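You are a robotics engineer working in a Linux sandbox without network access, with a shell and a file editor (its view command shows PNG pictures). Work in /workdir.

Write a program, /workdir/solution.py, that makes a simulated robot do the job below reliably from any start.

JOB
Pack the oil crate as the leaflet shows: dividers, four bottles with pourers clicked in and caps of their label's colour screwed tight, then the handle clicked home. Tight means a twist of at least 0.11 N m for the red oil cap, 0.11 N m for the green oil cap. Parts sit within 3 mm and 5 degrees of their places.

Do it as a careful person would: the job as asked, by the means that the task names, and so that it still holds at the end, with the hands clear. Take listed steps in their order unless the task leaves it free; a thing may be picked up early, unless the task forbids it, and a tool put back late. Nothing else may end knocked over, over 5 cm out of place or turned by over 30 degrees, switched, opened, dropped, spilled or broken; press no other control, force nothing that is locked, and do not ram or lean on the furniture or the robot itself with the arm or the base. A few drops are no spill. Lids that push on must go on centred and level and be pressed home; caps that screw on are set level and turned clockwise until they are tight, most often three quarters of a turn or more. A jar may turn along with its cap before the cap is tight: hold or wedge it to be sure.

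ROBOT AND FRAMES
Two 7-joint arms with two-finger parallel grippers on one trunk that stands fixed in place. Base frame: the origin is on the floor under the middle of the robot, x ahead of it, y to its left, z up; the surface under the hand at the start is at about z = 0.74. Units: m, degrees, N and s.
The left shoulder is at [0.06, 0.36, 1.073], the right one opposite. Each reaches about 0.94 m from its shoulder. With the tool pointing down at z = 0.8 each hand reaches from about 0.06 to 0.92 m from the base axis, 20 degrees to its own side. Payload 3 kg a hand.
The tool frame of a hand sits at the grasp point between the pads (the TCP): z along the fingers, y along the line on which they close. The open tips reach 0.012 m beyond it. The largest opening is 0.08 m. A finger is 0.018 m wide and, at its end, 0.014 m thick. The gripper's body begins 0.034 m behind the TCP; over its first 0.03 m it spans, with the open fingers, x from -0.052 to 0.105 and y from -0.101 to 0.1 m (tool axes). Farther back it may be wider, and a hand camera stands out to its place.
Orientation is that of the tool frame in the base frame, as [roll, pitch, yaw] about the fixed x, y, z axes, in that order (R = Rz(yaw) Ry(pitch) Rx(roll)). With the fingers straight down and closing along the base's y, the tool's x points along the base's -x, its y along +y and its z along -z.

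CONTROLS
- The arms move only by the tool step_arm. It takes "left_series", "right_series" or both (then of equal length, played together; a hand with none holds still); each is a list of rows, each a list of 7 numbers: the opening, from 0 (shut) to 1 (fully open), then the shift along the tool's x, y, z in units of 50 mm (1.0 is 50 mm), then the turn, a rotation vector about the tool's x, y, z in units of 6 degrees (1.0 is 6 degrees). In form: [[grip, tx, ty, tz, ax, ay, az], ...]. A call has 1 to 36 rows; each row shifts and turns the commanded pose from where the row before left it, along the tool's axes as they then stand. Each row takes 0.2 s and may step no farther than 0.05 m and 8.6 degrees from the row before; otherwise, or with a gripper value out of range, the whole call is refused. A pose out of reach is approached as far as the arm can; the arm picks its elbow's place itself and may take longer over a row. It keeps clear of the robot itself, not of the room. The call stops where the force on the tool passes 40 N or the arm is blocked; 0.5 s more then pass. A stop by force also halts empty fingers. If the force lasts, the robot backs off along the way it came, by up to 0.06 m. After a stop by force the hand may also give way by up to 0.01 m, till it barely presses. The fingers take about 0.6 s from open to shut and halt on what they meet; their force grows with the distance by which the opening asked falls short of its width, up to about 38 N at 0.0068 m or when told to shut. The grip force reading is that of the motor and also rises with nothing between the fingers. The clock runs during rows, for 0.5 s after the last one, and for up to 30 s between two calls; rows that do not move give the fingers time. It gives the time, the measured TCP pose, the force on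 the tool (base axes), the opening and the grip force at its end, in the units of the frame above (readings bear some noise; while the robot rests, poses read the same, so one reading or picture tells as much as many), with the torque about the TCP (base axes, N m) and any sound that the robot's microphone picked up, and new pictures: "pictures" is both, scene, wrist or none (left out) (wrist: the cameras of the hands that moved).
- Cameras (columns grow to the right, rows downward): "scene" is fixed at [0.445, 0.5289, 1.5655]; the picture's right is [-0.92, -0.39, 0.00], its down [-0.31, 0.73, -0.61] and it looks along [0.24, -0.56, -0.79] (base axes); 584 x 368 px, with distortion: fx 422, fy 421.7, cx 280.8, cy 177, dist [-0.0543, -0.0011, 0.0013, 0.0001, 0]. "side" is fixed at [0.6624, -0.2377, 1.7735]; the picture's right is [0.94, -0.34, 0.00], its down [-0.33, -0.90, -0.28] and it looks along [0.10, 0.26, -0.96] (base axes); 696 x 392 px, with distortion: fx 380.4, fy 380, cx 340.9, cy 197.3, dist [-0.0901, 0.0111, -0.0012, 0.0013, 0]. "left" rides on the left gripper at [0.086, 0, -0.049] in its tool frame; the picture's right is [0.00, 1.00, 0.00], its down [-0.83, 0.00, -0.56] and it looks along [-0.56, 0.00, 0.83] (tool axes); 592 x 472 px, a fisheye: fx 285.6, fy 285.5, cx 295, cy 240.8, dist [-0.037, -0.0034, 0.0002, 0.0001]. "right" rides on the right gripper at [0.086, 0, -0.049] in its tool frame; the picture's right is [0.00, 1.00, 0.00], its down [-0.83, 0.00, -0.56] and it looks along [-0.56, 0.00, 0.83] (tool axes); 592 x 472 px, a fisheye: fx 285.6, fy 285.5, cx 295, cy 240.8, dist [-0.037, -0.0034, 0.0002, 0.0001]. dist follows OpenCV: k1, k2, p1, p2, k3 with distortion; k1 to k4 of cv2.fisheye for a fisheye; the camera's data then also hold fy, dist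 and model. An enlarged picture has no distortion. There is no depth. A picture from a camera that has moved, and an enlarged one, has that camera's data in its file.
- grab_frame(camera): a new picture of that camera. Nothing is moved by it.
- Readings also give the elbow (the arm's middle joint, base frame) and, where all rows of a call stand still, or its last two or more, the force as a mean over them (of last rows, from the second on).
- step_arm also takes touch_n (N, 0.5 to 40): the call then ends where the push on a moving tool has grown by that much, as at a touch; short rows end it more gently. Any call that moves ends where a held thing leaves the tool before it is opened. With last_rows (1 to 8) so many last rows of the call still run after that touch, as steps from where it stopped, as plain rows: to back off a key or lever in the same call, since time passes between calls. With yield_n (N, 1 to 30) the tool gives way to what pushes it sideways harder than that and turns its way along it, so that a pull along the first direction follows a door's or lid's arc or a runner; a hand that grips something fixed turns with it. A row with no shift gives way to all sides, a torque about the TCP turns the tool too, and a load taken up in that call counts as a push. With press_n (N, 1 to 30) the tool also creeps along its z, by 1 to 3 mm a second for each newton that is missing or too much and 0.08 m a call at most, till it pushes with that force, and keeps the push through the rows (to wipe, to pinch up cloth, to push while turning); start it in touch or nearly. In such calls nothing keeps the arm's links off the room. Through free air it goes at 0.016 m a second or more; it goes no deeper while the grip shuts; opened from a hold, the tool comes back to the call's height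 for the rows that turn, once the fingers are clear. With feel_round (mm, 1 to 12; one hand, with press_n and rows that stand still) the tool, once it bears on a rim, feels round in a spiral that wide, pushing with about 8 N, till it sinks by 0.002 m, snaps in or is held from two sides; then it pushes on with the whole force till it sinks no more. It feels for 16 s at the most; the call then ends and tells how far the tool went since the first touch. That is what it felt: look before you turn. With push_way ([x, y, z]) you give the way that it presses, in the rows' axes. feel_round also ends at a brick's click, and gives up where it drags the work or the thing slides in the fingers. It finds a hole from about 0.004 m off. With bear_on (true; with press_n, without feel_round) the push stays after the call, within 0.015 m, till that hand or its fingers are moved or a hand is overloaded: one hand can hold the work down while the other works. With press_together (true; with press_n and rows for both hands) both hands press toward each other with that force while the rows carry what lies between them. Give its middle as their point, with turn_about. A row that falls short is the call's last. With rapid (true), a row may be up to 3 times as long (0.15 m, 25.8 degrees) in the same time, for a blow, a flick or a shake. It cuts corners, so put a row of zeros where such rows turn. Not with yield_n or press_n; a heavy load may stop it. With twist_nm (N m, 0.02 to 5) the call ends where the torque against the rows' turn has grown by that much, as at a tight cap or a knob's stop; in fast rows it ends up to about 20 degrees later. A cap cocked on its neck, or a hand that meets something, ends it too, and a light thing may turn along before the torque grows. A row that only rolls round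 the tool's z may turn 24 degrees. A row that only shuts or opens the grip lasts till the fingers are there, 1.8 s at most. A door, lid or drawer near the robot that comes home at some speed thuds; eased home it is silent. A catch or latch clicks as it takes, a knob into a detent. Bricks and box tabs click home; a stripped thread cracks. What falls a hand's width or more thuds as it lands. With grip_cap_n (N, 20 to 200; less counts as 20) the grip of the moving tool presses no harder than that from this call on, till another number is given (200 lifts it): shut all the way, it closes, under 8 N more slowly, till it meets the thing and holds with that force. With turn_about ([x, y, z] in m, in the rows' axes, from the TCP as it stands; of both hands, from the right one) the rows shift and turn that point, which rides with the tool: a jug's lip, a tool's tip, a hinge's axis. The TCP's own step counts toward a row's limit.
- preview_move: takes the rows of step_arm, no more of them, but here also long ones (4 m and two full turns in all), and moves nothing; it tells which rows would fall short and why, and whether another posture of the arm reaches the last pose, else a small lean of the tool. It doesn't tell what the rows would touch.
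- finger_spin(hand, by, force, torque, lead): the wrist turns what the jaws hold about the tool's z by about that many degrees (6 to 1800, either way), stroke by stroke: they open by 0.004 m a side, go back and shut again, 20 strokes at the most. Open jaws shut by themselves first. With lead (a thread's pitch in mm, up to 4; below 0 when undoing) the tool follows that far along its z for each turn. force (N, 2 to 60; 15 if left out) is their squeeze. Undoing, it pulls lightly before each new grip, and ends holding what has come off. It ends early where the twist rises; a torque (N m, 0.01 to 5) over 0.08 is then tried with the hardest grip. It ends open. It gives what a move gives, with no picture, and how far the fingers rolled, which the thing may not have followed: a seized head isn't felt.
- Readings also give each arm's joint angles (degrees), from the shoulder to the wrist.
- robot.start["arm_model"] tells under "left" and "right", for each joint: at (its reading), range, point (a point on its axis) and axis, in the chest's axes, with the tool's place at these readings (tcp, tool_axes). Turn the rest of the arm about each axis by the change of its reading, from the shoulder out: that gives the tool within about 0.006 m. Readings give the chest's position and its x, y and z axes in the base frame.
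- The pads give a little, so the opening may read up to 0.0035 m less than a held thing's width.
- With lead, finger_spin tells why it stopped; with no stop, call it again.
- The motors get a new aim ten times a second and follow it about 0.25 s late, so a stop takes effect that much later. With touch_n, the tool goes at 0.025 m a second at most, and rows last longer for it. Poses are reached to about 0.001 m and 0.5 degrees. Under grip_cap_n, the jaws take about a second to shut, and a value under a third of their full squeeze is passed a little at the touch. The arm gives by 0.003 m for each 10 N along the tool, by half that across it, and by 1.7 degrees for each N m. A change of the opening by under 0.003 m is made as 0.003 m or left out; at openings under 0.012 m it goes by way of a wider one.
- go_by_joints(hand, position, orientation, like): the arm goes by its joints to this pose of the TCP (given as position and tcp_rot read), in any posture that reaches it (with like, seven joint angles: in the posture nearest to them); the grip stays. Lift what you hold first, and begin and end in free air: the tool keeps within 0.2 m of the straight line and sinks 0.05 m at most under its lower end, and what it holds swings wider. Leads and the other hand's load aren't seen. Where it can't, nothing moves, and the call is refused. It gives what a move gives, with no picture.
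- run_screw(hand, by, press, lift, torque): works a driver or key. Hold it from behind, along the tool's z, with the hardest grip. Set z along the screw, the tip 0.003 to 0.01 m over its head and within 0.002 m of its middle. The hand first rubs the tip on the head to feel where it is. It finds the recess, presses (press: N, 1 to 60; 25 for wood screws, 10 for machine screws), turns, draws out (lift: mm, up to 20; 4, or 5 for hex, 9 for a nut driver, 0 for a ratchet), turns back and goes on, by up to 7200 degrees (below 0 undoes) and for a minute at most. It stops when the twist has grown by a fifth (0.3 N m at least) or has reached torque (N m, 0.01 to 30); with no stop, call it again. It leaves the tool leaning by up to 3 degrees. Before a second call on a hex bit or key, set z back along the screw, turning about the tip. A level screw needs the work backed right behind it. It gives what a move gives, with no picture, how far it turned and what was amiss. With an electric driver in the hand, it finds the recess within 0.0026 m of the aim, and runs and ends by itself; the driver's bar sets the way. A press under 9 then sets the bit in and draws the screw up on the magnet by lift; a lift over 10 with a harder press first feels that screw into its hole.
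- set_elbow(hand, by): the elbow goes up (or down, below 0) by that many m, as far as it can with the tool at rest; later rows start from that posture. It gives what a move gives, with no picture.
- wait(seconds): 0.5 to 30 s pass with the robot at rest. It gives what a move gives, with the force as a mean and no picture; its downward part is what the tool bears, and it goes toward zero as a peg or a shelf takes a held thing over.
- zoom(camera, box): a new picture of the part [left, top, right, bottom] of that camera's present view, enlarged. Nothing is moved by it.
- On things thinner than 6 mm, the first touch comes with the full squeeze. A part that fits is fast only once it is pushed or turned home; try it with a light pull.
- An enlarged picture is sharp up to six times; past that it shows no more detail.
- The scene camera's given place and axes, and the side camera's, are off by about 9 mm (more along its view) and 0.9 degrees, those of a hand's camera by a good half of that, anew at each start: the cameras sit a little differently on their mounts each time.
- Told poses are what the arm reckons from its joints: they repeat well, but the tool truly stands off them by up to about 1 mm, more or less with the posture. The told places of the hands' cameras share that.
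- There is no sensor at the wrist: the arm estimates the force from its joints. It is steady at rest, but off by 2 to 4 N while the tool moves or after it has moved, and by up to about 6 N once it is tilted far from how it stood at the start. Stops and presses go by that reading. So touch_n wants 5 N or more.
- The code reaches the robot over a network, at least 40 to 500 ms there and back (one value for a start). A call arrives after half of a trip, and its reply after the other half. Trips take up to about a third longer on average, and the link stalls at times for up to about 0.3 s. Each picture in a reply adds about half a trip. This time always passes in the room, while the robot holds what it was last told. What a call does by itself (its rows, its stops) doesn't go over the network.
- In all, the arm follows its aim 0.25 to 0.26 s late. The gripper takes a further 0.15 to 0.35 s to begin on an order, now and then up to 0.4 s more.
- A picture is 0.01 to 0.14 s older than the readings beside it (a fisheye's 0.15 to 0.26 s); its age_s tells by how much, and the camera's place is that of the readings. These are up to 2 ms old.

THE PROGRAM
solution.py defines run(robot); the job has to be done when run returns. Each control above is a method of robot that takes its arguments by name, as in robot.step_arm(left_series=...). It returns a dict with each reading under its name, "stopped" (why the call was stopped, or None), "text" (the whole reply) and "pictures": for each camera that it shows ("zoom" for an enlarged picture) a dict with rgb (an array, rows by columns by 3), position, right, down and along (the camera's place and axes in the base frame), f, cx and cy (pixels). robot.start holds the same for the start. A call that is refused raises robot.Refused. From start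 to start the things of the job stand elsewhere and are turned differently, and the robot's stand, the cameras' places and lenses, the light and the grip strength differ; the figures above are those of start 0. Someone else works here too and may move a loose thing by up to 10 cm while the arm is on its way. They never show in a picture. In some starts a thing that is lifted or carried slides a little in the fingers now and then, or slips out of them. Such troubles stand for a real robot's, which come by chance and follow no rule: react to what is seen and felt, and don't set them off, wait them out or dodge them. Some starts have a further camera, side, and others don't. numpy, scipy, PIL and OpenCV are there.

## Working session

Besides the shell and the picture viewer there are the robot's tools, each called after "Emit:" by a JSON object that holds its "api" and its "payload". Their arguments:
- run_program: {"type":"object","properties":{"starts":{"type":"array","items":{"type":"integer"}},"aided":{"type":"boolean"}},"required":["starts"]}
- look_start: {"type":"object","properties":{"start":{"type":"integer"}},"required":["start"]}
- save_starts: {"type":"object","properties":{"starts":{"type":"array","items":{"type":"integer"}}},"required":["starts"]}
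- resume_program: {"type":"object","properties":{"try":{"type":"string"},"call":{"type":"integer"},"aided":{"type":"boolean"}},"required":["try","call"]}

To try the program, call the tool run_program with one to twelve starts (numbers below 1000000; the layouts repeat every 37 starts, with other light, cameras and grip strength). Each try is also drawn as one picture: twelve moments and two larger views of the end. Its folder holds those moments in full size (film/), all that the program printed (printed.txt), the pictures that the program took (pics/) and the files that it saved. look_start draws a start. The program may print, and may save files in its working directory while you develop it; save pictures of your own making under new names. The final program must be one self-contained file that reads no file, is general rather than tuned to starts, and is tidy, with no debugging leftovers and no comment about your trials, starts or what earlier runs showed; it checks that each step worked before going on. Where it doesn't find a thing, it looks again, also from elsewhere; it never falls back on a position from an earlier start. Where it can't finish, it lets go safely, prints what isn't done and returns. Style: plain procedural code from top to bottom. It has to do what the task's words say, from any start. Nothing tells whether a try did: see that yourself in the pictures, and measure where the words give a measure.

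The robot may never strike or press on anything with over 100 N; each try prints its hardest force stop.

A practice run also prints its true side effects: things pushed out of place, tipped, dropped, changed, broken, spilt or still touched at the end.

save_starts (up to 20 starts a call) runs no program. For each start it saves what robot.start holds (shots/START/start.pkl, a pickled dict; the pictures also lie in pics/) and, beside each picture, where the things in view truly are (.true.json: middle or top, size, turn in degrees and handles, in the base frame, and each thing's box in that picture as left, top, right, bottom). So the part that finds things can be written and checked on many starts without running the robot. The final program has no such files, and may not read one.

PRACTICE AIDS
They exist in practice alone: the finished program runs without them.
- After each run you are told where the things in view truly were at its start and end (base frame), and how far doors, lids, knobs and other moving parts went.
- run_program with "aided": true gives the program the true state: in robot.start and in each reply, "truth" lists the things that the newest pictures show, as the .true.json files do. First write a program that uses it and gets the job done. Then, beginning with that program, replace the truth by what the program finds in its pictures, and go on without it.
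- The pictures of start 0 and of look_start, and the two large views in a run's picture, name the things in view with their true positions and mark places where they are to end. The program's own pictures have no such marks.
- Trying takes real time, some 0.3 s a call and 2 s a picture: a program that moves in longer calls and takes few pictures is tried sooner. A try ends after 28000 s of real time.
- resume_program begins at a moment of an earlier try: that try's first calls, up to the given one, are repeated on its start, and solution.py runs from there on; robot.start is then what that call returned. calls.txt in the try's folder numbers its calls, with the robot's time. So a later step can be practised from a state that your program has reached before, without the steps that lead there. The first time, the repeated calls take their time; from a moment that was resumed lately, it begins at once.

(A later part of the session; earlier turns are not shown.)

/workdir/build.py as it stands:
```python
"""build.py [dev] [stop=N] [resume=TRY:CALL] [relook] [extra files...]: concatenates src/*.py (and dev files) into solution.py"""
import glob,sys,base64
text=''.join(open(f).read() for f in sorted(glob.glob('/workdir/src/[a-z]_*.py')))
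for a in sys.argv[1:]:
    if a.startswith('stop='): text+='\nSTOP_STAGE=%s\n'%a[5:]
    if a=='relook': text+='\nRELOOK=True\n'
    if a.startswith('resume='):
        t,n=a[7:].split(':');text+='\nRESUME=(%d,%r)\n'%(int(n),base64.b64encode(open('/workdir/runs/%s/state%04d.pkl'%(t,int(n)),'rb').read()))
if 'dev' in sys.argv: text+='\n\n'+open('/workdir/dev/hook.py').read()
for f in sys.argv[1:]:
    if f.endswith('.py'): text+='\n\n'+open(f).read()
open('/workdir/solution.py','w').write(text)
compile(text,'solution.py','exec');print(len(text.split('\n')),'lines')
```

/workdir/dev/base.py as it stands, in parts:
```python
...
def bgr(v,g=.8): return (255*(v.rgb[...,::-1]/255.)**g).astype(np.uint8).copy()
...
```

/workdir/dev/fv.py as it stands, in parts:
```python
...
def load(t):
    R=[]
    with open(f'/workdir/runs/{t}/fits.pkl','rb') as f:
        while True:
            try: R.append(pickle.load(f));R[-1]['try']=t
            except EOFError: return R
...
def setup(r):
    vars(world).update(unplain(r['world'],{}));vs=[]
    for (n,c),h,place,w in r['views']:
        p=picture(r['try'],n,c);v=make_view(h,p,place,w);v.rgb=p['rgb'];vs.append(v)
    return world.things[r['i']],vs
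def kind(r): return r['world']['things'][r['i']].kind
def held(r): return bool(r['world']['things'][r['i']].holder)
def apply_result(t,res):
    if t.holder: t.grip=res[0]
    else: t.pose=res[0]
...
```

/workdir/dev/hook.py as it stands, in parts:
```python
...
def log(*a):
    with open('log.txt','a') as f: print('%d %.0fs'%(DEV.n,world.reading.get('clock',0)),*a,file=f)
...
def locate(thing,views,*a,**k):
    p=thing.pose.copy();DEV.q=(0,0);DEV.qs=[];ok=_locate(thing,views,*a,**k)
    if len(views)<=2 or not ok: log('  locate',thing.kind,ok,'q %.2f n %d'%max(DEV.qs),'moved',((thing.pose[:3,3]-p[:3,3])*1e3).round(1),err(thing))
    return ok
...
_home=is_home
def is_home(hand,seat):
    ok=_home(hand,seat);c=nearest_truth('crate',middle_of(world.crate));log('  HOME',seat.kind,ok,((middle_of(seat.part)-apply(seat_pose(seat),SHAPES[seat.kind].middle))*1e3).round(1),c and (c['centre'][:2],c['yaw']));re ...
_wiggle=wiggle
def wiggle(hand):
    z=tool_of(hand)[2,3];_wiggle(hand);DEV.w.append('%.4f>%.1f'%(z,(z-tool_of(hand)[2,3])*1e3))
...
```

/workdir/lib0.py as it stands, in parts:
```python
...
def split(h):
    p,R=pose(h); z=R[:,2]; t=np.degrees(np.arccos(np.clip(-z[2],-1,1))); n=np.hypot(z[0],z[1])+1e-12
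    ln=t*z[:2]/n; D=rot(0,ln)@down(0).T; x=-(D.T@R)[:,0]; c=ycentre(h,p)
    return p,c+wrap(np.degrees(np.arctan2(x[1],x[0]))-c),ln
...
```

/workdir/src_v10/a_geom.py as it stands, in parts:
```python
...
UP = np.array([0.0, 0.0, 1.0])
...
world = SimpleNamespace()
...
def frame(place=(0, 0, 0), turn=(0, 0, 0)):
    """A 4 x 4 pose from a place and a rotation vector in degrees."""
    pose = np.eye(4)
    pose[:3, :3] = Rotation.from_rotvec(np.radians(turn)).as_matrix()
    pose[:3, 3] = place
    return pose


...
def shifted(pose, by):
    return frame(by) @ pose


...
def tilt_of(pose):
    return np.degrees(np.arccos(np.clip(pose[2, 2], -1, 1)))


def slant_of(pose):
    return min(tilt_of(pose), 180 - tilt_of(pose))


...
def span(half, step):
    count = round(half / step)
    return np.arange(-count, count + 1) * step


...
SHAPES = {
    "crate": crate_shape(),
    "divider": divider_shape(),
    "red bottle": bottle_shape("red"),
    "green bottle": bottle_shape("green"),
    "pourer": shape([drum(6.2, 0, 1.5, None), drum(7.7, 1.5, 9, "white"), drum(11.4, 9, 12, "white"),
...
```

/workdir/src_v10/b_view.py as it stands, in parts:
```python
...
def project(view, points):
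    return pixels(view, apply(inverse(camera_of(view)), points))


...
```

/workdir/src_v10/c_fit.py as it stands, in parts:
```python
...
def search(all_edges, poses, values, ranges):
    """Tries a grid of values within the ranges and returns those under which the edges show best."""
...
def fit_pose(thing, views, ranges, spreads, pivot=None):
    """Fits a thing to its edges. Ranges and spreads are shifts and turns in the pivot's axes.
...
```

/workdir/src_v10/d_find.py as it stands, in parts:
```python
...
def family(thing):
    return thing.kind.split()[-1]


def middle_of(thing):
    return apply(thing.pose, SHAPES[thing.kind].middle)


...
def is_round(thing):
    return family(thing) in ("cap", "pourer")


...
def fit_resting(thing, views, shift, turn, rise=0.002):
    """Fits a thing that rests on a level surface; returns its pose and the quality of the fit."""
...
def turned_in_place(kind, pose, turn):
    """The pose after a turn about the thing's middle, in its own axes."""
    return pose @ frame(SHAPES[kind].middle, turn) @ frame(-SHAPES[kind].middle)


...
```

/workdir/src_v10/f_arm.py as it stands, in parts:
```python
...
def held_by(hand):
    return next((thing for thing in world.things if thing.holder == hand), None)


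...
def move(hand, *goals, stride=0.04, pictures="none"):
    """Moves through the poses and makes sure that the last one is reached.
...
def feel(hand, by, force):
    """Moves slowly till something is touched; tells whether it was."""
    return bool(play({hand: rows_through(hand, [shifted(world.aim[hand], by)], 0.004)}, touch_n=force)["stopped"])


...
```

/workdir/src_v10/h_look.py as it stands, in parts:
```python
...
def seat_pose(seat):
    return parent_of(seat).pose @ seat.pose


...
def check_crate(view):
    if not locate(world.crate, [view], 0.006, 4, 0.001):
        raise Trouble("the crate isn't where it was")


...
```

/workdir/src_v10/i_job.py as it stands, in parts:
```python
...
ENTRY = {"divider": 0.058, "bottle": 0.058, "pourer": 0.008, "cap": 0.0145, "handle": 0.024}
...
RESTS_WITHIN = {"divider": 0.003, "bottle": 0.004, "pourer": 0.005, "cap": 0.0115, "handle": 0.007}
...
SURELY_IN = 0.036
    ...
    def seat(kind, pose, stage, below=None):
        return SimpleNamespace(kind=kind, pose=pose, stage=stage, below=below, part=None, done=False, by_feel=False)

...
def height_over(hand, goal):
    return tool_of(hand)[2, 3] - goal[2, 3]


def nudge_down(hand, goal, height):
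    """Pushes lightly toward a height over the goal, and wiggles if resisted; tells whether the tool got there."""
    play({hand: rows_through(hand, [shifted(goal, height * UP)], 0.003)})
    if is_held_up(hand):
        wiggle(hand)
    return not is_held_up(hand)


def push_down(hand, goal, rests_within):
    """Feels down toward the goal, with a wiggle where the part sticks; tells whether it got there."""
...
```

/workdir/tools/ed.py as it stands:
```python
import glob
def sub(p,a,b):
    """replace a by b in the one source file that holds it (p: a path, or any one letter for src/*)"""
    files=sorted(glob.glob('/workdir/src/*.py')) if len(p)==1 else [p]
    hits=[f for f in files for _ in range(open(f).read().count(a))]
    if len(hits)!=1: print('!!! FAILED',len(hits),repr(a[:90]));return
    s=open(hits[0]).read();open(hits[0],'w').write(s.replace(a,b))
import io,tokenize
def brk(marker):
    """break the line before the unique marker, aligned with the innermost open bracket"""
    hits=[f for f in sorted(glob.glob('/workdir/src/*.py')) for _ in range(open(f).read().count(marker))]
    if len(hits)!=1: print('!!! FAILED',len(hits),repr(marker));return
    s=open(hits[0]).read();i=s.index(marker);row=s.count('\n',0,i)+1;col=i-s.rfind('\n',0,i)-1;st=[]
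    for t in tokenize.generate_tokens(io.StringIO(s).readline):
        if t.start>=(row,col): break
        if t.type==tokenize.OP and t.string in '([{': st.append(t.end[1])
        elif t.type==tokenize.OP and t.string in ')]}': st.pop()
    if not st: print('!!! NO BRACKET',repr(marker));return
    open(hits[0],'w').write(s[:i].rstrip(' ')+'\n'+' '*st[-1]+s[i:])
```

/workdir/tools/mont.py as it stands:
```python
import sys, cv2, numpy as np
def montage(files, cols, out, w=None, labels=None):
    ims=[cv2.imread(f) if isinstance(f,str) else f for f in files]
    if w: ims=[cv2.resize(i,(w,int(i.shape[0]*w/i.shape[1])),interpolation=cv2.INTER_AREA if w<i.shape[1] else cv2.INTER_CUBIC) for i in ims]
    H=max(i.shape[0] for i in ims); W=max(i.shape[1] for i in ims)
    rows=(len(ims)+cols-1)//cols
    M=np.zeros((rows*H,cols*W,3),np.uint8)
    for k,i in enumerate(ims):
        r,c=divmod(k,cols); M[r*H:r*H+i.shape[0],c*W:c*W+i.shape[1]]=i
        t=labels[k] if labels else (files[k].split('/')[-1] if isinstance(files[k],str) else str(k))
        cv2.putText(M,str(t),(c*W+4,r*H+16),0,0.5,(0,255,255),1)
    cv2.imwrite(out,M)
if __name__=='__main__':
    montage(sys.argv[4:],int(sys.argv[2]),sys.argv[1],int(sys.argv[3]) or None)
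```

```bash
cd /workdir && grep -n "divider\|bottle\|STATE\|TROUBLE" runs/070_start193/log.txt | cut -c1-200 | head -70; echo; grep -B12 -A12 -m1 TROUBLE runs/070_start186/log.txt | cut -c1-230
```

```text
1:7 19s STOCK missing [] [('divider', [0.841, 0.135, 0.778], 179)]
2:7 19s STATE stage 0 cpu 41
10:19 74s STATE stage 0 cpu 41
11:19 74s TAKE left divider [0.795, 0.135, 0.792] yaw -90 lean 0 -> seat [0.631, -0.092, 0.794] yaw -70 lean 0 cost 0.9
12:20 79s   locate divider True q 0.90 n 148 moved [-0.4 -0.1  0.1] err [-0.4  0.3  0.1] yaw -0.1 tilt 0.1/0
19:32 100s   EASE divider True h 1.5 J l [27.9, 53.7, 13.7, 79.4, -14.9, 48.7, -24.3] wiggles []
21:36 107s   locate divider True q 0.70 n 231 moved [0.3 0.2 0.1] err [-0.3  0.3 -0.8] yaw -0.3 tilt 0.0/0
22:36 107s   HOME divider True [0.3 0.2 0. ] ([0.632, -0.092], -70.0)
23:36 107s STATE stage 1 cpu 42
24:37 107s TAKE left red bottle [0.717, 0.201, 0.866] yaw -53 lean 0 -> table [0.687, 0.211, 0.866] yaw -60 lean 0 cost 0.0
25:38 112s   locate red bottle True q 0.82 n 145 moved [-0.7  0.4  0. ] err [-0.9  0.9  0.1] yaw 1.3 tilt 0.0/0
28:46 122s   grip red bottle True q 0.71 n 288 change [-0.2 -0.1 -0. ] [0.5 0.3 0.7] err [-0.5  1.1  0.6] yaw 0.3 tilt 0.7/1
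30:51 128s   locate red bottle True q 0.84 n 142 moved [ 0.6 -0.3  0. ] err [-0.6  1.2  0.1] yaw 1.7 tilt 0.0/0
31:51 128s STATE stage 1 cpu 43
32:51 128s TAKE left divider [0.839, 0.163, 0.797] yaw -90 lean 3 -> seat [0.658, -0.082, 0.794] yaw -160 lean 0 cost 3.6
33:52 131s   locate divider True q 0.80 n 131 moved [-1.   3.1 -0. ] err [-0.5  3.6  4.7] yaw 0.2 tilt 179.4/180
45:85 207s   EASE divider False h 26.6 J l [18.4, 56.4, 25.7, 74.3, -26.6, 55.0, -111.0] wiggles ['0.8511>2.4', '0.8471>1.6', '0.8339>1.4', '0.8314>1.3', '0.8285>1.0', '0.8271>1.7', '0.8249>1.8', '0.8
46:87 210s TRUTH divider left off by [-9. -4. 12.] tilt 155
51:97 232s   EASE divider False h 21.8 J l [18.8, 56.2, 25.4, 75.2, -26.6, 54.5, -109.9] wiggles ['0.8184>1.6', '0.8161>0.3']
53:101 239s   locate divider True q 0.43 n 150 moved [-0.5  0.1 -0.9] err [-0.5  0.2 -1.7] yaw 89.1 tilt 180.0/0
54:101 239s   HOME divider True [-0.5  0.1  0. ] ([0.621, -0.095], -69.0)
55:101 239s STATE stage 2 cpu 45
56:101 239s TAKE left red bottle [0.687, 0.21, 0.866] yaw -59 lean 0 -> seat [0.585, -0.079, 0.868] yaw -69 lean 0 cost 0.0
57:102 243s   locate red bottle True q 0.83 n 145 moved [-0.1 -0.2  0. ] err [-0.7  1.1  0.1] yaw 1.5 tilt 0.0/0
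62:109 254s   grip red bottle True q 0.74 n 284 change [-0.1 -0.1 -0. ] [0.2 0.2 1.9] err [-1.4  0.9 -0.1] yaw -0.2 tilt 0.2/0
65:117 265s   EASE red bottle True h 2.0 J l [26.6, 38.4, 15.4, 95.0, -13.0, 48.0, -19.8] wiggles []
67:121 269s   locate red bottle True q 0.59 n 250 moved [ 1.6 -0.   0.8] err [-0.3  0.5 -0.4] yaw -0.9 tilt 0.0/0
68:121 269s   HOME red bottle True [ 1.6 -0.   0. ] ([0.621, -0.095], -69.0)
69:121 269s STATE stage 2 cpu 46
70:121 269s TAKE left green bottle [0.726, 0.059, 0.866] yaw -42 lean 0 -> seat [0.655, -0.11, 0.868] yaw -114 lean 0 cost 0.1
71:122 272s   locate green bottle True q 0.76 n 173 moved [-0.5  0.9  0. ] err [-0.8  1.   0.1] yaw -0.2 tilt 0.0/0
76:129 285s   grip green bottle True q 0.76 n 352 change [-0.3 -0.   2.6] [-0.3  0.4  0.1] err [ 0.6  0.3 -0.1] yaw 0.4 tilt 0.4/0
79:135 294s   EASE green bottle True h 1.6 J l [24.8, 53.7, 20.4, 68.6, -18.1, 60.9, -67.7] wiggles []
81:139 298s   locate green bottle True q 0.61 n 274 moved [-0.6 -0.2  1.4] err [-0.7  0.4 -0.1] yaw -0.8 tilt 0.0/0
82:139 298s   HOME green bottle True [-0.6 -0.2  0. ] ([0.621, -0.095], -69.0)
83:139 298s STATE stage 2 cpu 47
84:139 298s TAKE right red bottle [0.647, -0.391, 0.866] yaw 61 lean 0 -> seat [0.604, -0.13, 0.868] yaw 66 lean 0 cost 0.4
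85:141 307s   locate red bottle True q 0.78 n 174 moved [ 0.1 -0.7  0. ] err [-0.7 -1.3  0.1] yaw 0.4 tilt 0.0/0
90:148 319s   grip red bottle True q 0.67 n 348 change [-0.3  0.1 -0.4] [-0.7  0.3 -0.4] err [-1.3 -0.9  0.8] yaw 0.7 tilt 1.1/1
93:154 328s   EASE red bottle True h 1.8 J r [19.6, 23.5, 3.2, 119.1, -2.5, 36.7, -40.5] wiggles []
95:158 332s   locate red bottle True q 0.73 n 268 moved [0.9 0.1 1.1] err [-0.4 -0.8  0. ] yaw -0.6 tilt 0.0/0
96:158 332s   HOME red bottle True [0.9 0.1 0. ] ([0.621, -0.095], -69.0)
97:158 332s STATE stage 2 cpu 48
98:158 332s TAKE right green bottle [0.723, -0.295, 0.866] yaw 22 lean 0 -> seat [0.637, -0.061, 0.868] yaw 65 lean 0 cost 0.5
99:159 335s   locate green bottle True q 0.73 n 175 moved [-0.3 -0.1  0.1] err [-0.5 -0.3  0.1] yaw -0.0 tilt 0.0/0
104:166 347s   grip green bottle True q 0.43 n 320 wide 0.69 change [ 0.3 -0.1  6.2] [-0.5  0.1 -0.6] err [-0.2 -0.7  0.3] yaw 1.0 tilt 0.5/0
107:171 365s   EASE green bottle True h 1.5 J r [23.7, 31.1, 4.1, 104.8, -3.4, 43.8, -35.3] wiggles []
109:175 369s   locate green bottle True q 0.55 n 256 moved [ 0.5 -2.1  1.4] err [-0.2 -1.2  1. ] yaw 0.0 tilt 0.0/0
110:175 369s   HOME green bottle True [ 0.5 -2.1  0. ] ([0.621, -0.095], -69.0)
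111:175 369s STATE stage 3 cpu 59
119:185 386s   locate green bottle True q 0.61 n 264 moved [-0.7  0.9  0. ] err [-0.3 -0.1 -1. ] yaw -2.2 tilt 0.0/0
127:197 402s STATE stage 3 cpu 62
135:206 419s   locate red bottle True q 0.57 n 292 moved [1.4 0.6 0. ] err [ 0.  -0.3 -0.9] yaw 0.4 tilt 0.0/0
143:217 435s STATE stage 3 cpu 64
151:226 451s   locate red bottle True q 0.56 n 282 moved [1.8 0.6 0. ] err [-0.3 -0.2 -1.1] yaw -0.1 tilt 0.0/0
159:238 468s STATE stage 3 cpu 65
167:247 483s   locate green bottle True q 0.54 n 254 moved [ 0.8 -1.1  0. ] err [ 0.2 -0.8 -0.6] yaw 0.6 tilt 0.0/0
175:260 500s STATE stage 4 cpu 67
196:297 635s STATE stage 4 cpu 69
215:327 758s STATE stage 4 cpu 71
234:358 886s STATE stage 4 cpu 73
255:395 1018s STATE stage 5 cpu 74
270:424 1067s VERDICT 15 ['divider OUT']

388 997s     r  {'press_n': 20, 'twist_nm': 0.28} [0.6635, 0.0169, 0.898] [-180.0, 1.0, -152.0] F [2.2, 2.3, 20.1] w 0.0304 T [-0.5, -0.19, 0.19] []
393 1010s     r  {'press_n': 20, 'twist_nm': 0.28} [0.6617, 0.0166, 0.8976] [179.9, 0.1, -97.3] F [-0.2, -0.2, 1.4] w 0.031 T [-0.15, -0.08, 0.07] ['stopped in row 20 (right hand): the torque grew by the amount asked']
395 1014s     r  {'press_n': 20, 'twist_nm': 0.28} [0.6628, 0.0169, 0.8974] [179.6, 0.2, -100.4] F [-0.5, 0.1, 2.7] w 0.031 T [-0.37, -0.05, -0.06] ['stopped in row 6 (right hand): the torque grew by the amount asked']
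400 1018s   locate crate True q 0.86 n 224 moved [-0.1  0.   0.1] err [ 0.7 -0.6  0.1] yaw -0.1 tilt 0.0/0
400 1018s   locate red cap True q 0.84 n 136 moved [-0.5  0.2  1.6] err [ 0.2 -0.3  1.7] yaw 0.0 tilt 0.0/0
400 1018s   HOME red cap True [-0.5  0.2  0. ] ([0.694, -0.004], 10.0)
400 1018s STATE stage 4 cpu 70
400 1018s TAKE left green cap [0.635, 0.32, 0.772] yaw -45 lean 0 -> seat [0.726, -0.026, 0.891] yaw -35 lean 0 cost 1.1
403 1028s   locate green cap True q 0.76 n 68 moved [ 0.  -0.6  0.5] err [-0.  -0.2  0.6] yaw 0.0 tilt 0.0/0
408 1034s     l  {'touch_n': 8} [0.6346, 0.3194, 0.7724] [-179.9, 0.4, 135.1] F [0.4, 1.3, 0.7] w 0.0481 []
409 1036s   width 0.0313 J l [4.4, 34.1, -0.4, 120.0, 1.1, 25.7, -41.8]
411 1040s     l  {} [0.7087, 0.0386, 0.9518] [-180.0, 0.3, 143.0] F [0.6, 1.0, 0.2] w 0.0 ['heard: thud', 'stopped in row 13 (left hand): the held thing left the tool']
411 1040s TROUBLE the green cap slipped out of the left hand
412 1042s     l  {} [0.7086, 0.0382, 0.9516] [-180.0, 0.4, 142.9] F [0.6, 1.1, 0.5] w 0.0081 ['heard: thud, thud']
419 1063s STOCK missing [] []
419 1063s STATE stage 4 cpu 73
419 1063s DRAG False [0. 0.] turn 0
419 1063s TROUBLE no way is found to pack a green cap
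426 1090s   locate green cap False q 0.57 n 224 moved [0. 0. 0.] err [ 310.9  -57.8 -124. ] yaw 0.0 tilt 0.0/0
426 1090s STOCK missing [] []
426 1090s STATE stage 4 cpu 77
426 1090s DRAG False [0. 0.] turn 0
426 1090s TROUBLE no way is found to pack a green cap
433 1117s   locate green cap False q 0.55 n 224 moved [0. 0. 0.] err [ 311.3  -57.7 -124. ] yaw 0.0 tilt 0.0/0
433 1117s STOCK missing [] []
```

View /workdir/runs/070_start193/film.png

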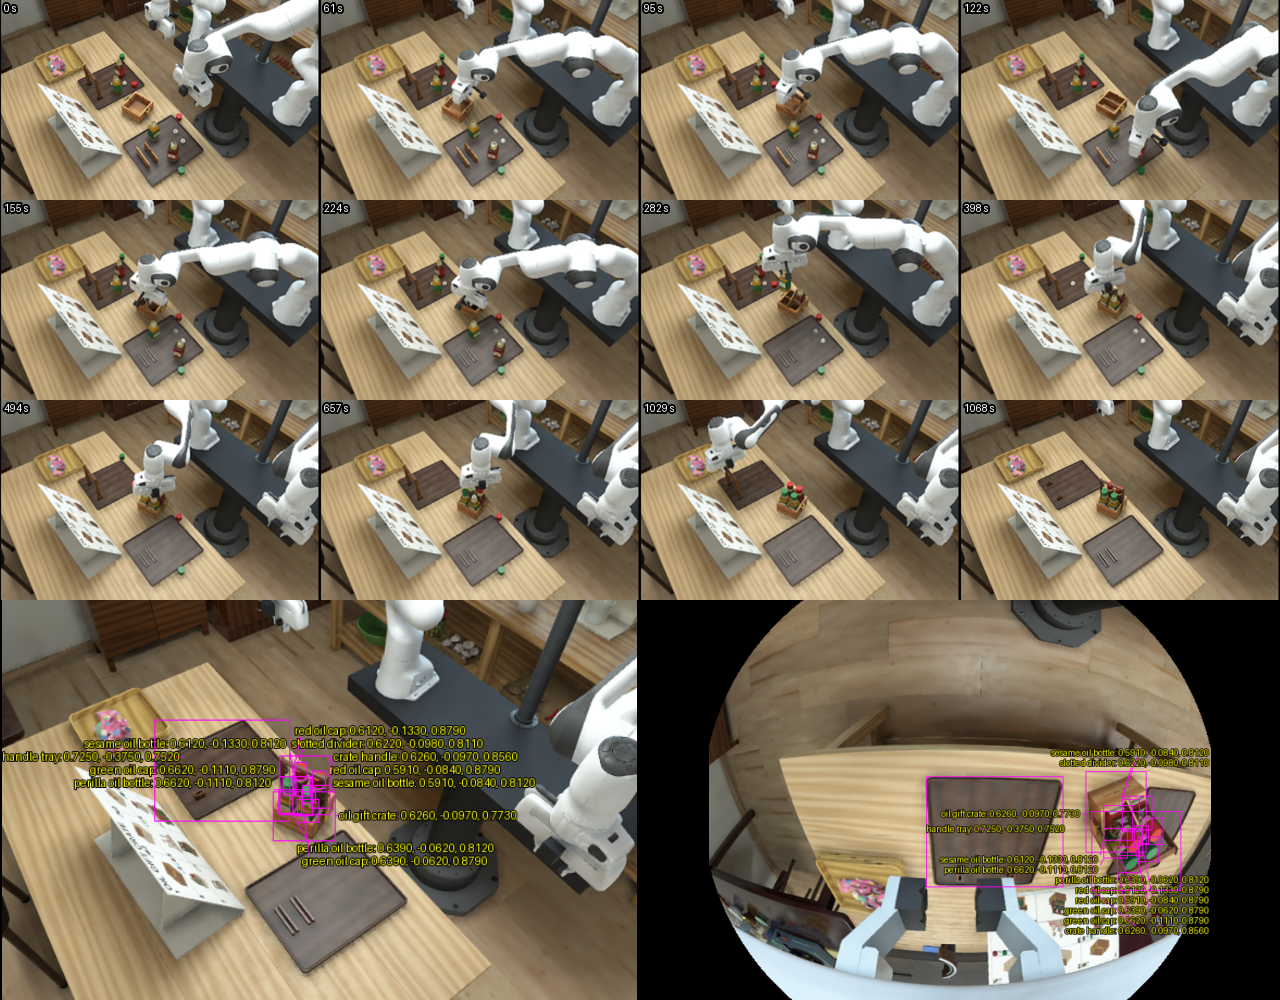

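```bash
cd /workdir && sed -n 32,54p runs/070_start193/log.txt | cut -c1-330; cat src/f_arm.py | sed -n 95,210p; grep -h "EASE divider" runs/0[4-7]*/log.txt | awk '{n=0; for(i=1;i<=NF;i++) if($i~/>/) n++; print $5, n}' | sort | uniq -c; grep -H "EASE divider" runs/0[4-7]*/log.txt | grep '>' | sed 's/J . \[.*\] wig/wig/;s/runs.//;s/.log.txt//' | cut -c1-200
```

```text
51 128s TAKE left divider [0.839, 0.163, 0.797] yaw -90 lean 3 -> seat [0.658, -0.082, 0.794] yaw -160 lean 0 cost 3.6
52 131s   locate divider True q 0.80 n 131 moved [-1.   3.1 -0. ] err [-0.5  3.6  4.7] yaw 0.2 tilt 179.4/180
55 135s     l  {'touch_n': 8} [0.8374, 0.167, 0.7966] [177.4, -0.2, 90.3] F [0.6, 0.0, 0.4] w 0.023 []
56 137s   width 0.0042 J l [7.9, 71.0, 13.2, 46.8, -15.1, 61.1, -70.6]
58 142s   locate crate True q 0.82 n 329 moved [ 0.1 -0.  -0. ] err [-0.6  0.1 -0.9] yaw -0.3 tilt 0.0/0
59 144s   locate crate True q 0.83 n 327 moved [-0.   0.1 -0.7] err [-0.6  0.3 -1.6] yaw -0.3 tilt 0.0/0
63 149s     l  {'touch_n': 8} [0.6581, -0.0825, 0.857] [179.7, 0.1, 19.7] F [1.1, 0.1, 2.8] w 0.0042 []
68 163s     l  {'touch_n': 6} [0.6594, -0.0821, 0.8346] [179.8, 0.1, 19.6] F [0.8, 0.7, -0.8] w 0.0045 ['stopped in row 6 (left hand): TOUCH']
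71 171s     l  {'touch_n': 6} [0.657, -0.0825, 0.8319] [-179.9, -0.1, 19.7] F [1.3, 0.3, 1.4] w 0.0045 ['stopped in row 3 (left hand): TOUCH']
74 178s     l  {'touch_n': 6} [0.6582, -0.0821, 0.8297] [-179.9, -0.5, 19.6] F [1.2, 0.1, 0.9] w 0.0045 ['stopped in row 3 (left hand): TOUCH']
77 186s     l  {'touch_n': 6} [0.6579, -0.0826, 0.8273] [-179.9, 0.1, 19.9] F [-0.9, 1.9, 1.0] w 0.0045 ['stopped in row 2 (left hand): TOUCH']
80 193s     l  {'touch_n': 6} [0.6586, -0.0812, 0.8253] [-180.0, -0.4, 19.6] F [1.1, 0.3, 1.5] w 0.0045 ['stopped in row 3 (left hand): TOUCH']
83 201s     l  {'touch_n': 6} [0.6582, -0.0827, 0.8228] [179.8, 0.2, 19.6] F [0.1, 0.4, 1.1] w 0.0045 ['stopped in row 2 (left hand): TOUCH']
85 207s   EASE divider False h 26.6 J l [18.4, 56.4, 25.7, 74.3, -26.6, 55.0, -111.0] wiggles ['0.8511>2.4', '0.8471>1.6', '0.8339>1.4', '0.8314>1.3', '0.8285>1.0', '0.8271>1.7', '0.8249>1.8', '0.8233>3.3']
87 210s TRUTH divider left off by [-9. -4. 12.] tilt 155
87 210s   locate crate True q 0.84 n 306 moved [-5.8 -1.6  0.6] err [-0.3  0.6 -1. ] yaw 0.2 tilt 0.0/0
89 213s     l  {'touch_n': 8} [0.6533, -0.0835, 0.8562] [179.8, -0.2, 20.3] F [1.3, -0.7, -0.3] w 0.0045 []
92 218s     l  {'touch_n': 6} [0.6537, -0.083, 0.8185] [179.9, 0.2, 20.2] F [1.5, -0.8, -0.9] w 0.0045 ['stopped in row 9 (left hand): TOUCH']
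95 225s     l  {'touch_n': 6} [0.6541, -0.0835, 0.8163] [-180.0, -0.6, 20.2] F [0.3, 0.2, 0.7] w 0.0045 ['stopped in row 2 (left hand): TOUCH']
97 232s   EASE divider False h 21.8 J l [18.8, 56.2, 25.4, 75.2, -26.6, 54.5, -109.9] wiggles ['0.8184>1.6', '0.8161>0.3']
101 239s   locate crate True q 0.81 n 298 moved [-5.7 -1.5  0.2] err [-1.   0.1 -0.8] yaw -0.4 tilt 0.0/0
101 239s   locate divider True q 0.43 n 150 moved [-0.5  0.1 -0.9] err [-0.5  0.2 -1.7] yaw 89.1 tilt 180.0/0
101 239s   HOME divider True [-0.5  0.1  0. ] ([0.621, -0.095], -69.0)


def turning(hand, step, count):
    """Rows that each roll the tool by so many degrees, clockwise as it looks along its fingers."""
    return [[world.opening[hand] / FULL_OPENING, 0, 0, 0, 0, 0, step / 6]] * count


def rows_along(hand, poses):
    steps = [inverse(last) @ pose for last, pose in zip([world.aim[hand]] + poses, poses)]
    return [[float(value) for value in (world.opening[hand] / FULL_OPENING, *step[:3, 3] / 0.05, *turn_of(step) / 6)]
            for step in steps]


def poses_through(hand, goals, stride):
    """Steps that lead from the present aim through the poses, with a pause at each corner."""
    poses = []
    for goal in goals:
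        poses += poses[-1:] + steps_between(hand, poses[-1] if poses else world.aim[hand], goal, stride)
    return poses


def rows_through(hand, goals, stride=0.04):
    return rows_along(hand, poses_through(hand, goals, stride))


def play(series, pictures="none", **options):
    """Plays rows for one hand or both; returns the last reply."""
    count = max(map(len, series.values()))
    for first in range(0, count, 36):
        parts = {hand: (rows + still(hand, count))[:count][first:first + 36] for hand, rows in series.items()}
        for hand, rows in parts.items():
            for row in np.array(rows):
                world.aim[hand] = world.aim[hand] @ frame(0.05 * row[1:4], 6 * row[4:])
        reply = call("step_arm", **{hand + "_series": rows for hand, rows in parts.items()}, **options,
                     pictures=pictures if first + 36 >= count else "none")
        if reply["stopped"] and not options:
            raise Trouble(f"the arm was stopped: {reply['stopped']}")
        if ended_early(reply):
            break
    return reply


def is_at(hand, goal, place_within, turn_within):
    miss = inverse(tool_of(hand)) @ goal
    return abs(miss[:3, 3]).max() < place_within and abs(turn_of(miss)).max() < turn_within


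def move(hand, *goals, stride=0.04, pictures="none"):
    """Moves through the poses and makes sure that the last one is reached.

    Rows are relative, so the aim kept here is drawn halfway toward the reading each time, lest it drift.
    """
    for attempt in range(3):
        reply = play({hand: rows_through(hand, goals, stride) + still(hand, 2 * (pictures != "none"))}, pictures)
        if not goals or is_at(hand, goals[-1], 0.0025, 1.2):
            drift = inverse(world.aim[hand]) @ tool_of(hand)
            world.aim[hand] = world.aim[hand] @ frame(drift[:3, 3] / 2, turn_of(drift) / 2)
            return reply
        world.aim[hand] = tool_of(hand)
        goals = route_down(hand, goals[-1])[attempt:]
    raise Trouble(f"the {hand} arm doesn't reach its aim")


def move_exactly(hand, goal):
    for _ in range(4):
        move(hand, goal)
        if is_at(hand, goal, 0.0006, 0.35):
            break


def can_reach(hand, *goals):
    poses = poses_through(hand, goals, 0.04)
    rows = rows_along(hand, poses[::-(len(poses) // 36 + 1)][::-1])
    return "short" not in world.robot.preview_move(**{hand + "_series": rows})["text"]


def feel(hand, by, force):
    """Moves slowly till something is touched; tells whether it was."""
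    return bool(play({hand: rows_through(hand, [shifted(world.aim[hand], by)], 0.004)}, touch_n=force)["stopped"])


def lift(hand, height):
    play({hand: rows_through(hand, [shifted(world.aim[hand], height * UP)], 0.02)})


def is_held_up(hand):
    return tool_of(hand)[2, 3] - world.aim[hand][2, 3] > 0.0016


def wiggle(hand):
    """Slides the tool round in a small level spiral and back to its middle."""
    spiral = [shifted(world.aim[hand], 0.000125 * k * heading(40 * k)) for k in (*range(4, 25), 12, 0)]
    play({hand: rows_along(hand, spiral)})


def set_opening(hand, opening):
    world.opening[hand] = min(opening, FULL_OPENING)
    play({hand: still(hand, 1)})


def view_from(hand, picture):
    return make_view(hand, picture, world.reading[hand + "_position"], width_of(hand))


def look(hand, *goals):
    """Moves through the poses, if any, and takes a picture at rest."""
    return view_from(hand, move(hand, *goals, pictures="wrist")["pictures"][hand])


def enlarge(view, points):
    """A new, enlarged picture of these points from where the view was taken."""
    spots, size = project(view, points), vec(*view.image.shape[1::-1])
    half = np.clip(np.ptp(spots, axis=0).max() / 2 + 12, 140, 200)
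    middle = np.clip((spots.min(0) + spots.max(0)) / 2, half, size - half)
    box = [int(value) for value in (*(middle - half), *(middle + half))]
    return view_from(view.hand, call("zoom", camera=view.hand, box=box)["pictures"]["zoom"])
      7 False 0
      8 False 1
      1 False 2
      1 False 8
    167 True 0
      7 True 1
042_start54:134 308s   EASE divider False h 53.0 wiggles ['0.8518>0.4']
042_start54:143 322s   EASE divider False h 53.2 wiggles ['0.8518>0.3']
042_start54:152 336s   EASE divider False h 53.4 wiggles ['0.8516>0.2']
042_start54:162 352s   EASE divider False h 53.3 wiggles ['0.8514>0.2']
042_start54:193 429s   EASE divider True h -4.0 wiggles ['0.8525>2.5']
052_start103:121 270s   EASE divider True h -0.0 wiggles ['0.8511>3.8']
058_start125:65 193s   EASE divider True h 0.2 wiggles ['0.8525>1.7']
058_start127:38 111s   EASE divider True h 0.1 wiggles ['0.8522>1.9']
058_start129:63 190s   EASE divider True h -0.2 wiggles ['0.8519>1.6']
061_start157:65 186s   EASE divider True h -0.5 wiggles ['0.8524>1.9']
061_start158:73 204s   EASE divider False h 59.7 wiggles ['0.8560>2.1']
061_start158:79 218s   EASE divider False h 59.1 wiggles ['0.8544>1.4']
061_start158:86 232s   EASE divider False h 59.0 wiggles ['0.8540>1.0']
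061_start158:93 246s   EASE divider False h 58.4 wiggles ['0.8536>1.3']
066_start173:75 200s   EASE divider True h 0.5 wiggles ['0.8514>1.9']
070_start193:85 207s   EASE divider False h 26.6 wiggles ['0.8511>2.4', '0.8471>1.6', '0.8339>1.4', '0.8314>1.3', '0.8285>1.0', '0.8271>1.7', '0.8249>1.8', '0.8233>3.3']
070_start193:97 232s   EASE divider False h 21.8 wiggles ['0.8184>1.6', '0.8161>0.3']
```

```bash
cd /workdir && ls runs/070_start193/pics | grep png | sed -n 18,34p | tr '\n' ' '; cd dev && OMP_NUM_THREADS=1 python - <<'E'
from fv import *
R=[r for r in load('070_start193') if 50<r['n']<103]
ims=[];lab=[]
for r in R:
    t,vs=setup(r);apply_result(t,r['result'])
    print(r['n'],t.kind,len(vs),round(r['result'][1],2),[(x['centre'],x['yaw'],x['tilt']) for x in r['truth'] if 'divider' in x['name']])
    for v in vs:
        c=project(v,middle_of(t)[None])[0];ims.append(cv2.resize(cv2.getRectSubPix(bgr(v),(340,340),tuple(map(float,c))),(400,400)));lab.append('%d %s'%(r['n'],t.kind))
montage(ims,3,'/workdir/view/a.png',None,lab)
E
```

```text
026_left.png 034_left.png 036_left.png 046_left.png 047_left.png 050_left.png 058_left.png 060_zoom.png 065_left.png 067_left.png 074_left.png 075_left.png 109_left.png 124_left.png 125_left.png 127_left.png 132_left.png 51 red bottle 1 0.84 [([0.632, -0.092, 0.776], -70.0, 0), ([0.84, 0.135, 0.773], -90.0, 180)]
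52 divider 1 0.8 [([0.632, -0.092, 0.776], -70.0, 0), ([0.84, 0.135, 0.773], -90.0, 180)]
58 crate 1 0.82 [([0.632, -0.092, 0.776], -70.0, 0), ([0.628, -0.092, 0.857], -160.0, 180)]
59 crate 1 0.83 [([0.632, -0.092, 0.776], -70.0, 0), ([0.628, -0.093, 0.848], -160.0, 180)]
87 crate 1 0.84 [([0.626, -0.094, 0.776], -70.0, 0), ([0.623, -0.095, 0.864], -160.0, 155)]
101 crate 1 0.81 [([0.62, -0.095, 0.776], -69.0, 0), ([0.617, -0.097, 0.811], -160.0, 152)]
101 divider 2 0.43 [([0.62, -0.095, 0.776], -69.0, 0), ([0.617, -0.097, 0.811], -160.0, 152)]
102 red bottle 1 0.83 [([0.62, -0.095, 0.776], -69.0, 0), ([0.617, -0.097, 0.811], -160.0, 152)]
```

View /workdir/view/a.png

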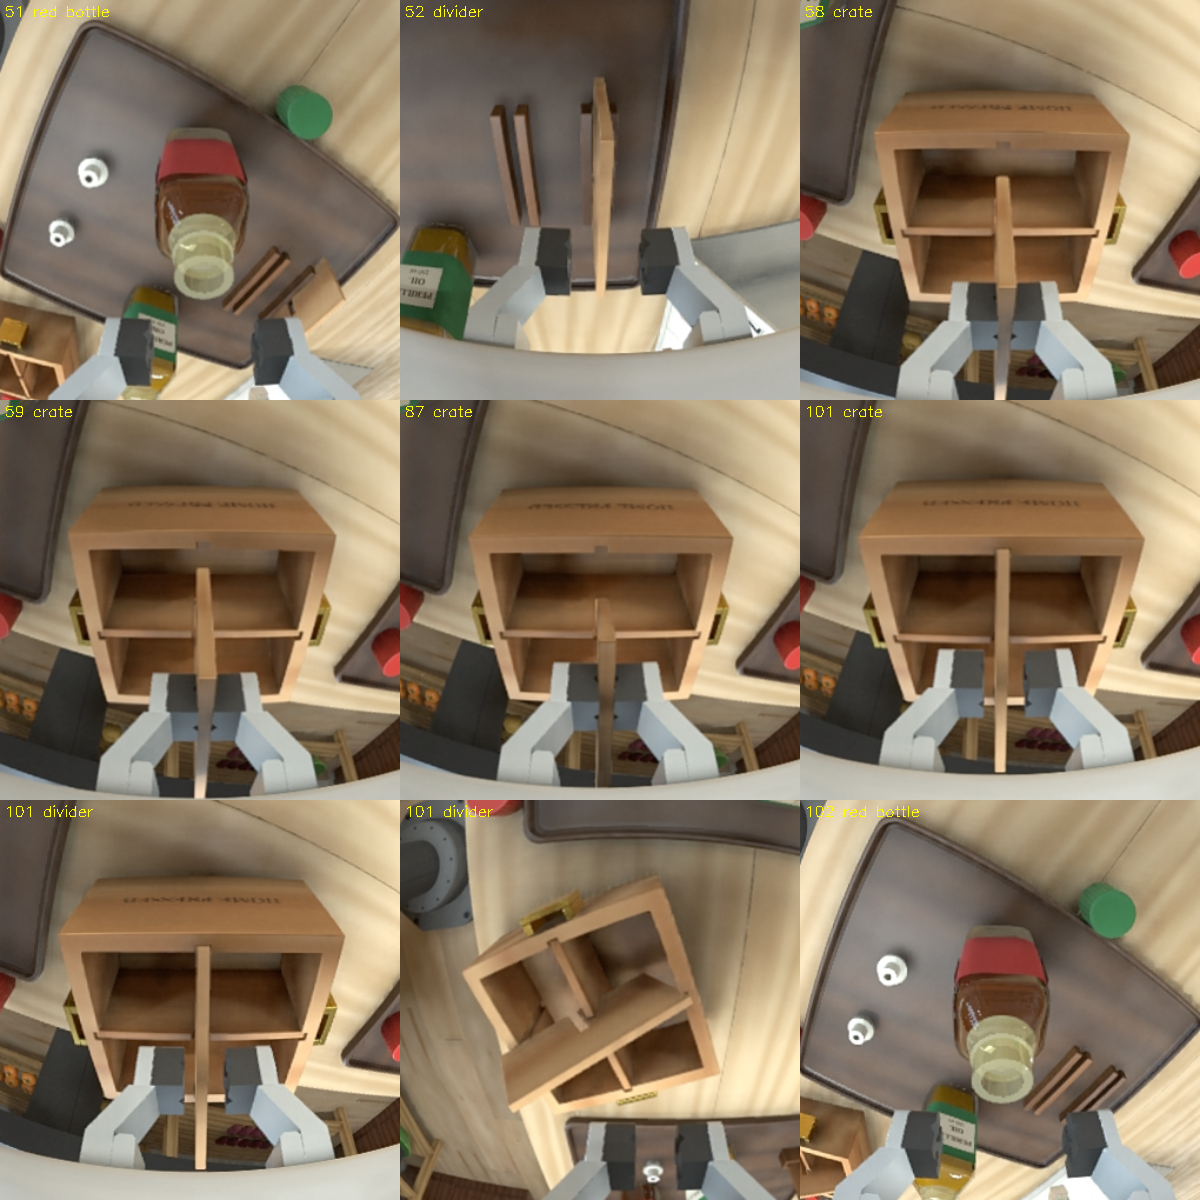

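```bash
cd /workdir && python - <<'E'
import re,glob,numpy as np
pick=[];home=[];bot=[];hand=[]
for f in sorted(glob.glob('runs/0[4-7]*/log.txt')):
    t=f.split('/')[1]
    if int(t[:3])<46: continue
    L=open(f).read().split('\n')
    for i,l in enumerate(L):
        m=re.search(r'locate (divider|handle|\w+ bottle) True q ([\d.]+) n (\d+) moved \[(.*?)\] err \[(.*?)\] yaw (\S+) tilt ([\d.]+)',l)
        if not m: continue
        e=[float(x) for x in m[5].split()];tag=t[:3]+'/'+t.split('start')[1]+':'+l.split()[0]
        if 'HOME' in L[i+1]:
            if m[1]=='divider': home.append((float(m[2]),tag))
        elif any('TAKE' in x for x in L[i-2:i]) and min(float(m[7]),180-float(m[7]))<12: {'d':pick,'h':hand}.get(m[1][0],bot).append((e,tag))
print(len(home),sorted(home)[:8])
for P in pick,hand,bot:
    e=np.array([p[0] for p in P]);print(len(P),e.mean(0).round(2),e.std(0).round(2))
    print('  y',sorted(P,key=lambda p:-max(abs(p[0][0]),abs(p[0][1])))[:5]);print('  z',sorted(P,key=lambda p:-abs(p[0][2]))[:4])
E
grep -h "STOCK" runs/0[5-7]*/log.txt | grep -v "\[\] \[\]" | grep -o "('\(divider\|handle\|[a-z]* bottle\)', \[[^]]*\], [0-9]*)" | sort | awk '$NF!~/^(9|8|7)[0-9]\)/' | head -30; grep -h "EASE.*bottle" runs/0[4-7]*/log.txt | awk '{n=0; for(i=1;i<=NF;i++) if($i~/>/) n++; print $6, n}' | sort | uniq -c
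```

```text
146 [(0.42, '060/150:64'), (0.43, '070/193:101'), (0.49, '052/83:83'), (0.52, '070/194:70'), (0.56, '046/64:87'), (0.57, '052/74:93'), (0.59, '046/69:39'), (0.59, '060/154:125')]
179 [-0.07 -0.05  0.12] [0.46 0.62 0.36]
  y [([-0.5, 3.6, 4.7], '070/193:52'), ([-0.4, -1.8, 0.3], '046/73:20'), ([-0.0, 1.7, -0.2], '058/128:97'), ([0.5, -1.7, 0.1], '058/129:51'), ([-1.6, -0.6, -0.0], '061/158:124')]
  z [([-0.5, 3.6, 4.7], '070/193:52'), ([0.3, -0.4, 0.4], '060/152:11'), ([-0.4, -1.8, 0.3], '046/73:20'), ([0.1, -0.3, 0.3], '052/103:108')]
98 [0.16 0.52 0.01] [0.92 1.18 0.37]
  y [([4.7, -6.2, 0.0], '069/177:442'), ([2.8, -2.6, 0.0], '061/157:484'), ([2.5, -1.9, 0.1], '061/157:440'), ([2.4, 0.7, 1.8], '061/159:469'), ([2.3, -1.8, -0.0], '061/157:426')]
  z [([0.7, 1.6, 3.0], '069/181:345'), ([2.4, 0.7, 1.8], '061/159:469'), ([-0.2, -0.3, -0.3], '061/158:523'), ([-0.6, 1.6, -0.2], '046/62:481')]
361 [-0.15 -0.05  0.23] [0.54 0.79 0.12]
  y [([-2.4, 10.0, 0.1], '055/86:246'), ([0.3, -2.1, 0.3], '046/73:38'), ([-0.8, -2.0, 0.3], '046/73:66'), ([-2.0, -0.5, 0.0], '061/164:182'), ([-0.8, -1.9, 0.1], '060/151:95')]
  z [([0.1, -0.1, 0.6], '046/62:98'), ([0.5, -0.1, 0.6], '058/130:92'), ([-0.9, -0.2, 0.6], '060/155:98'), ([-0.7, 0.6, 0.6], '070/192:82')]
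('divider', [0.841, 0.135, 0.778], 179)
('divider', [0.859, 0.235, 0.773], 172)
('handle', [0.201, -0.759, 0.781], 59)
('handle', [0.311, -0.577, 0.819], 117)
('handle', [0.877, -0.339, 0.834], 17)
('handle', [0.885, -0.339, 0.834], 18)
      3 False 1
    323 True 0
      9 True 1
```

```bash
cd /workdir && PYTHONPATH=tools python - <<'E'
from ed import sub
sub('h','''    if abs(gap) < (0.008 if is_round(thing) else 0.004):''','''    if abs(gap) < (0.01 if is_round(thing) or slant_of(thing.pose) < 12 else 0.004):''')
sub('h','''def tell_dividers_apart(views):''','''def hangs_cocked(divider, views):
    """Looks whether a divider in truth hangs with one end on the crate's rim; if so, it counts as loose there."""
    seated, fits = divider.pose, []
    seated_quality = fit_resting(divider, views, 0.004, 4, 0.003)[1]
    for pitch in span(30, 10):
        aslant = turned_in_place("divider", seat_pose(divider.seat), (0, pitch, 0))
        divider.pose = shifted(aslant, (0.058 - 0.001 * abs(pitch)) * UP)
        pivot = divider.pose @ frame(SHAPES["divider"].middle)
        fits.append(fit_pose(divider, views, (0.008, 0, 0.008, 0, 6, 0), (0.005, 0.001, 0.005, 1, 5, 1), pivot))
    divider.pose, quality, _ = max(fits, key=lambda fit: fit[1])
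    if quality < seated_quality + 0.1:
        divider.pose = seated
        return False
    divider.seat.part, divider.seat = None, None
    return True


def tell_dividers_apart(views):''')
E
cd dev; cat > t62.py <<'E'
from fv import *
import base
out=[]
fp=base.fit_pose
for d in sorted(glob.glob('/workdir/runs/0[5-7]*_start*'))[int(sys.argv[1])::2]:
    t=d.split('/')[-1];seen=set()
    try: R=load(t)
    except Exception: continue
    for r in R:
        if kind(r)=='divider' and not held(r) and len(r['views'])==2 and r['world']['things'][r['i']].seat and r['n'] not in seen:
            seen.add(r['n'])
            try: th,vs=setup(r)
            except Exception: continue
            Q=[]
            def spy(*a): x=fp(*a);Q.append(x);return x
            base.fit_pose=spy;t0=time.process_time();c=hangs_cocked(th,vs)
            b=max(Q[1:],key=lambda x:x[1]);out.append((round(b[1]-Q[0][1],2),round(Q[0][1],2),round(b[1],2),b[2],t,r['n'],c))
            if c: print(t,middle_of(th),tilt_of(th.pose),time.process_time()-t0)
print(len(out));[print(*o) for o in sorted(out)[::-1][:6]]
E
export OMP_NUM_THREADS=1 OPENBLAS_NUM_THREADS=1
(timeout 540 python t62.py 0 > /tmp/o0.txt 2>&1 &) ; timeout 540 python t62.py 1 > /tmp/o1.txt 2>&1; sleep 15; cat /tmp/o0.txt /tmp/o1.txt
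```

```text
070_start193 [ 0.616 -0.096  0.81 ] 152.2205667354832 1.1543702230000008
64
0.37 0.43 0.8 218 070_start193 101 True
-0.09 0.49 0.4 247 052_start83 83 False
-0.11 0.6 0.49 271 058_start121 80 False
-0.15 0.67 0.52 276 061_start161 36 False
-0.15 0.63 0.48 222 060_start147 37 False
-0.16 0.62 0.45 271 060_start151 41 False
64
-0.02 0.42 0.4 172 060_start150 64 False
-0.11 0.63 0.52 225 070_start188 38 False
-0.12 0.67 0.55 242 070_start188 55 False
-0.15 0.69 0.54 270 069_start181 24 False
-0.15 0.66 0.5 254 069_start181 40 False
-0.15 0.62 0.47 272 061_start162 51 False
```

```bash
cd /workdir && PYTHONPATH=tools python - <<'E'
from ed import sub
sub('i','''def push_down(hand, goal, rests_within):
    """Feels down toward the goal, with a wiggle where the part sticks; tells whether it got there."""
    for _ in range(6):
        feel(hand, -(height_over(hand, goal) + 0.008) * UP, 6)
        if height_over(hand, goal) < rests_within:
            return True
        if not nudge_down(hand, goal, height_over(hand, goal) - 0.003):
            break
    return False


def ease_in(hand, goal, entry, rests_within):
    """Lowers the held part into a narrow place; tells whether it went all the way."""
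    if family(held_by(hand)) == "cap":
        feel(hand, -(height_over(hand, goal) + 0.002) * UP, 6)
        return height_over(hand, goal) < rests_within
    if feel(hand, (entry + 0.004 - height_over(hand, goal)) * UP, 8):
        return False
    return (all(nudge_down(hand, goal, max(entry - depth, rests_within)) for depth in (0.003, 0.006))
            and push_down(hand, goal, rests_within))
''','''def push_down(hand, goal, rests_within, wiggles=5):
    """Feels down toward the goal, with a wiggle where the part sticks; tells whether it got there."""
    for wiggles_left in range(wiggles, -1, -1):
        feel(hand, -(height_over(hand, goal) + 0.008) * UP, 6)
        if height_over(hand, goal) < rests_within:
            return True
        if not (wiggles_left and nudge_down(hand, goal, height_over(hand, goal) - 0.003)):
            break
    return False


def ease_in(hand, goal, entry, rests_within):
    """Lowers the held part into a narrow place; tells whether it went all the way.

    A divider that sticks after the first stretch is only turning in the fingers, so it isn't wiggled further.
    """
    sort = family(held_by(hand))
    if sort == "cap":
        feel(hand, -(height_over(hand, goal) + 0.002) * UP, 6)
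        return height_over(hand, goal) < rests_within
    if feel(hand, (entry + 0.004 - height_over(hand, goal)) * UP, 8):
        return False
    return (all(nudge_down(hand, goal, max(entry - depth, rests_within)) for depth in (0.003, 0.006))
            and push_down(hand, goal, rests_within, 5 * (sort != "divider")))
''')
sub('i','''        if ease_in(hand, goal, ENTRY[kind], RESTS_WITHIN[kind]) or height_over(hand, goal) < ENTRY[kind] - SURELY_IN:
            return
        move(hand, shifted(goal, over), stride=0.02)
''','''        if ease_in(hand, goal, ENTRY[kind], RESTS_WITHIN[kind]):
            return
        depth = ENTRY[kind] - height_over(hand, goal)
        if depth > SURELY_IN:
            return
        move(hand, shifted(goal, over), stride=0.02)
        if kind == "divider" and depth > 0.004:
            break
''')
sub('i','''    if not (locate(world.crate, [view], 0.006, 4, 0.001) and locate(seat.part, views, 0.004, 4, 0.003)):
        raise''','''    check_crate(view)
    if family(seat.part) == "divider" and hangs_cocked(seat.part, views):
        return False
    if not locate(seat.part, views, 0.004, 4, 0.003):
        raise''')
E
python - <<'E'
p='/workdir/dev/hook.py';s=open(p).read()
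s=s.replace("ok=_home(hand,seat);c=","ok=_home(hand,seat)\n    if not seat.part: log('  COCKED');return ok\n    c=")
open(p,'w').write(s)
E
python build.py dev stop=2 resume=070_start193:51
```

```text
2595 lines
```

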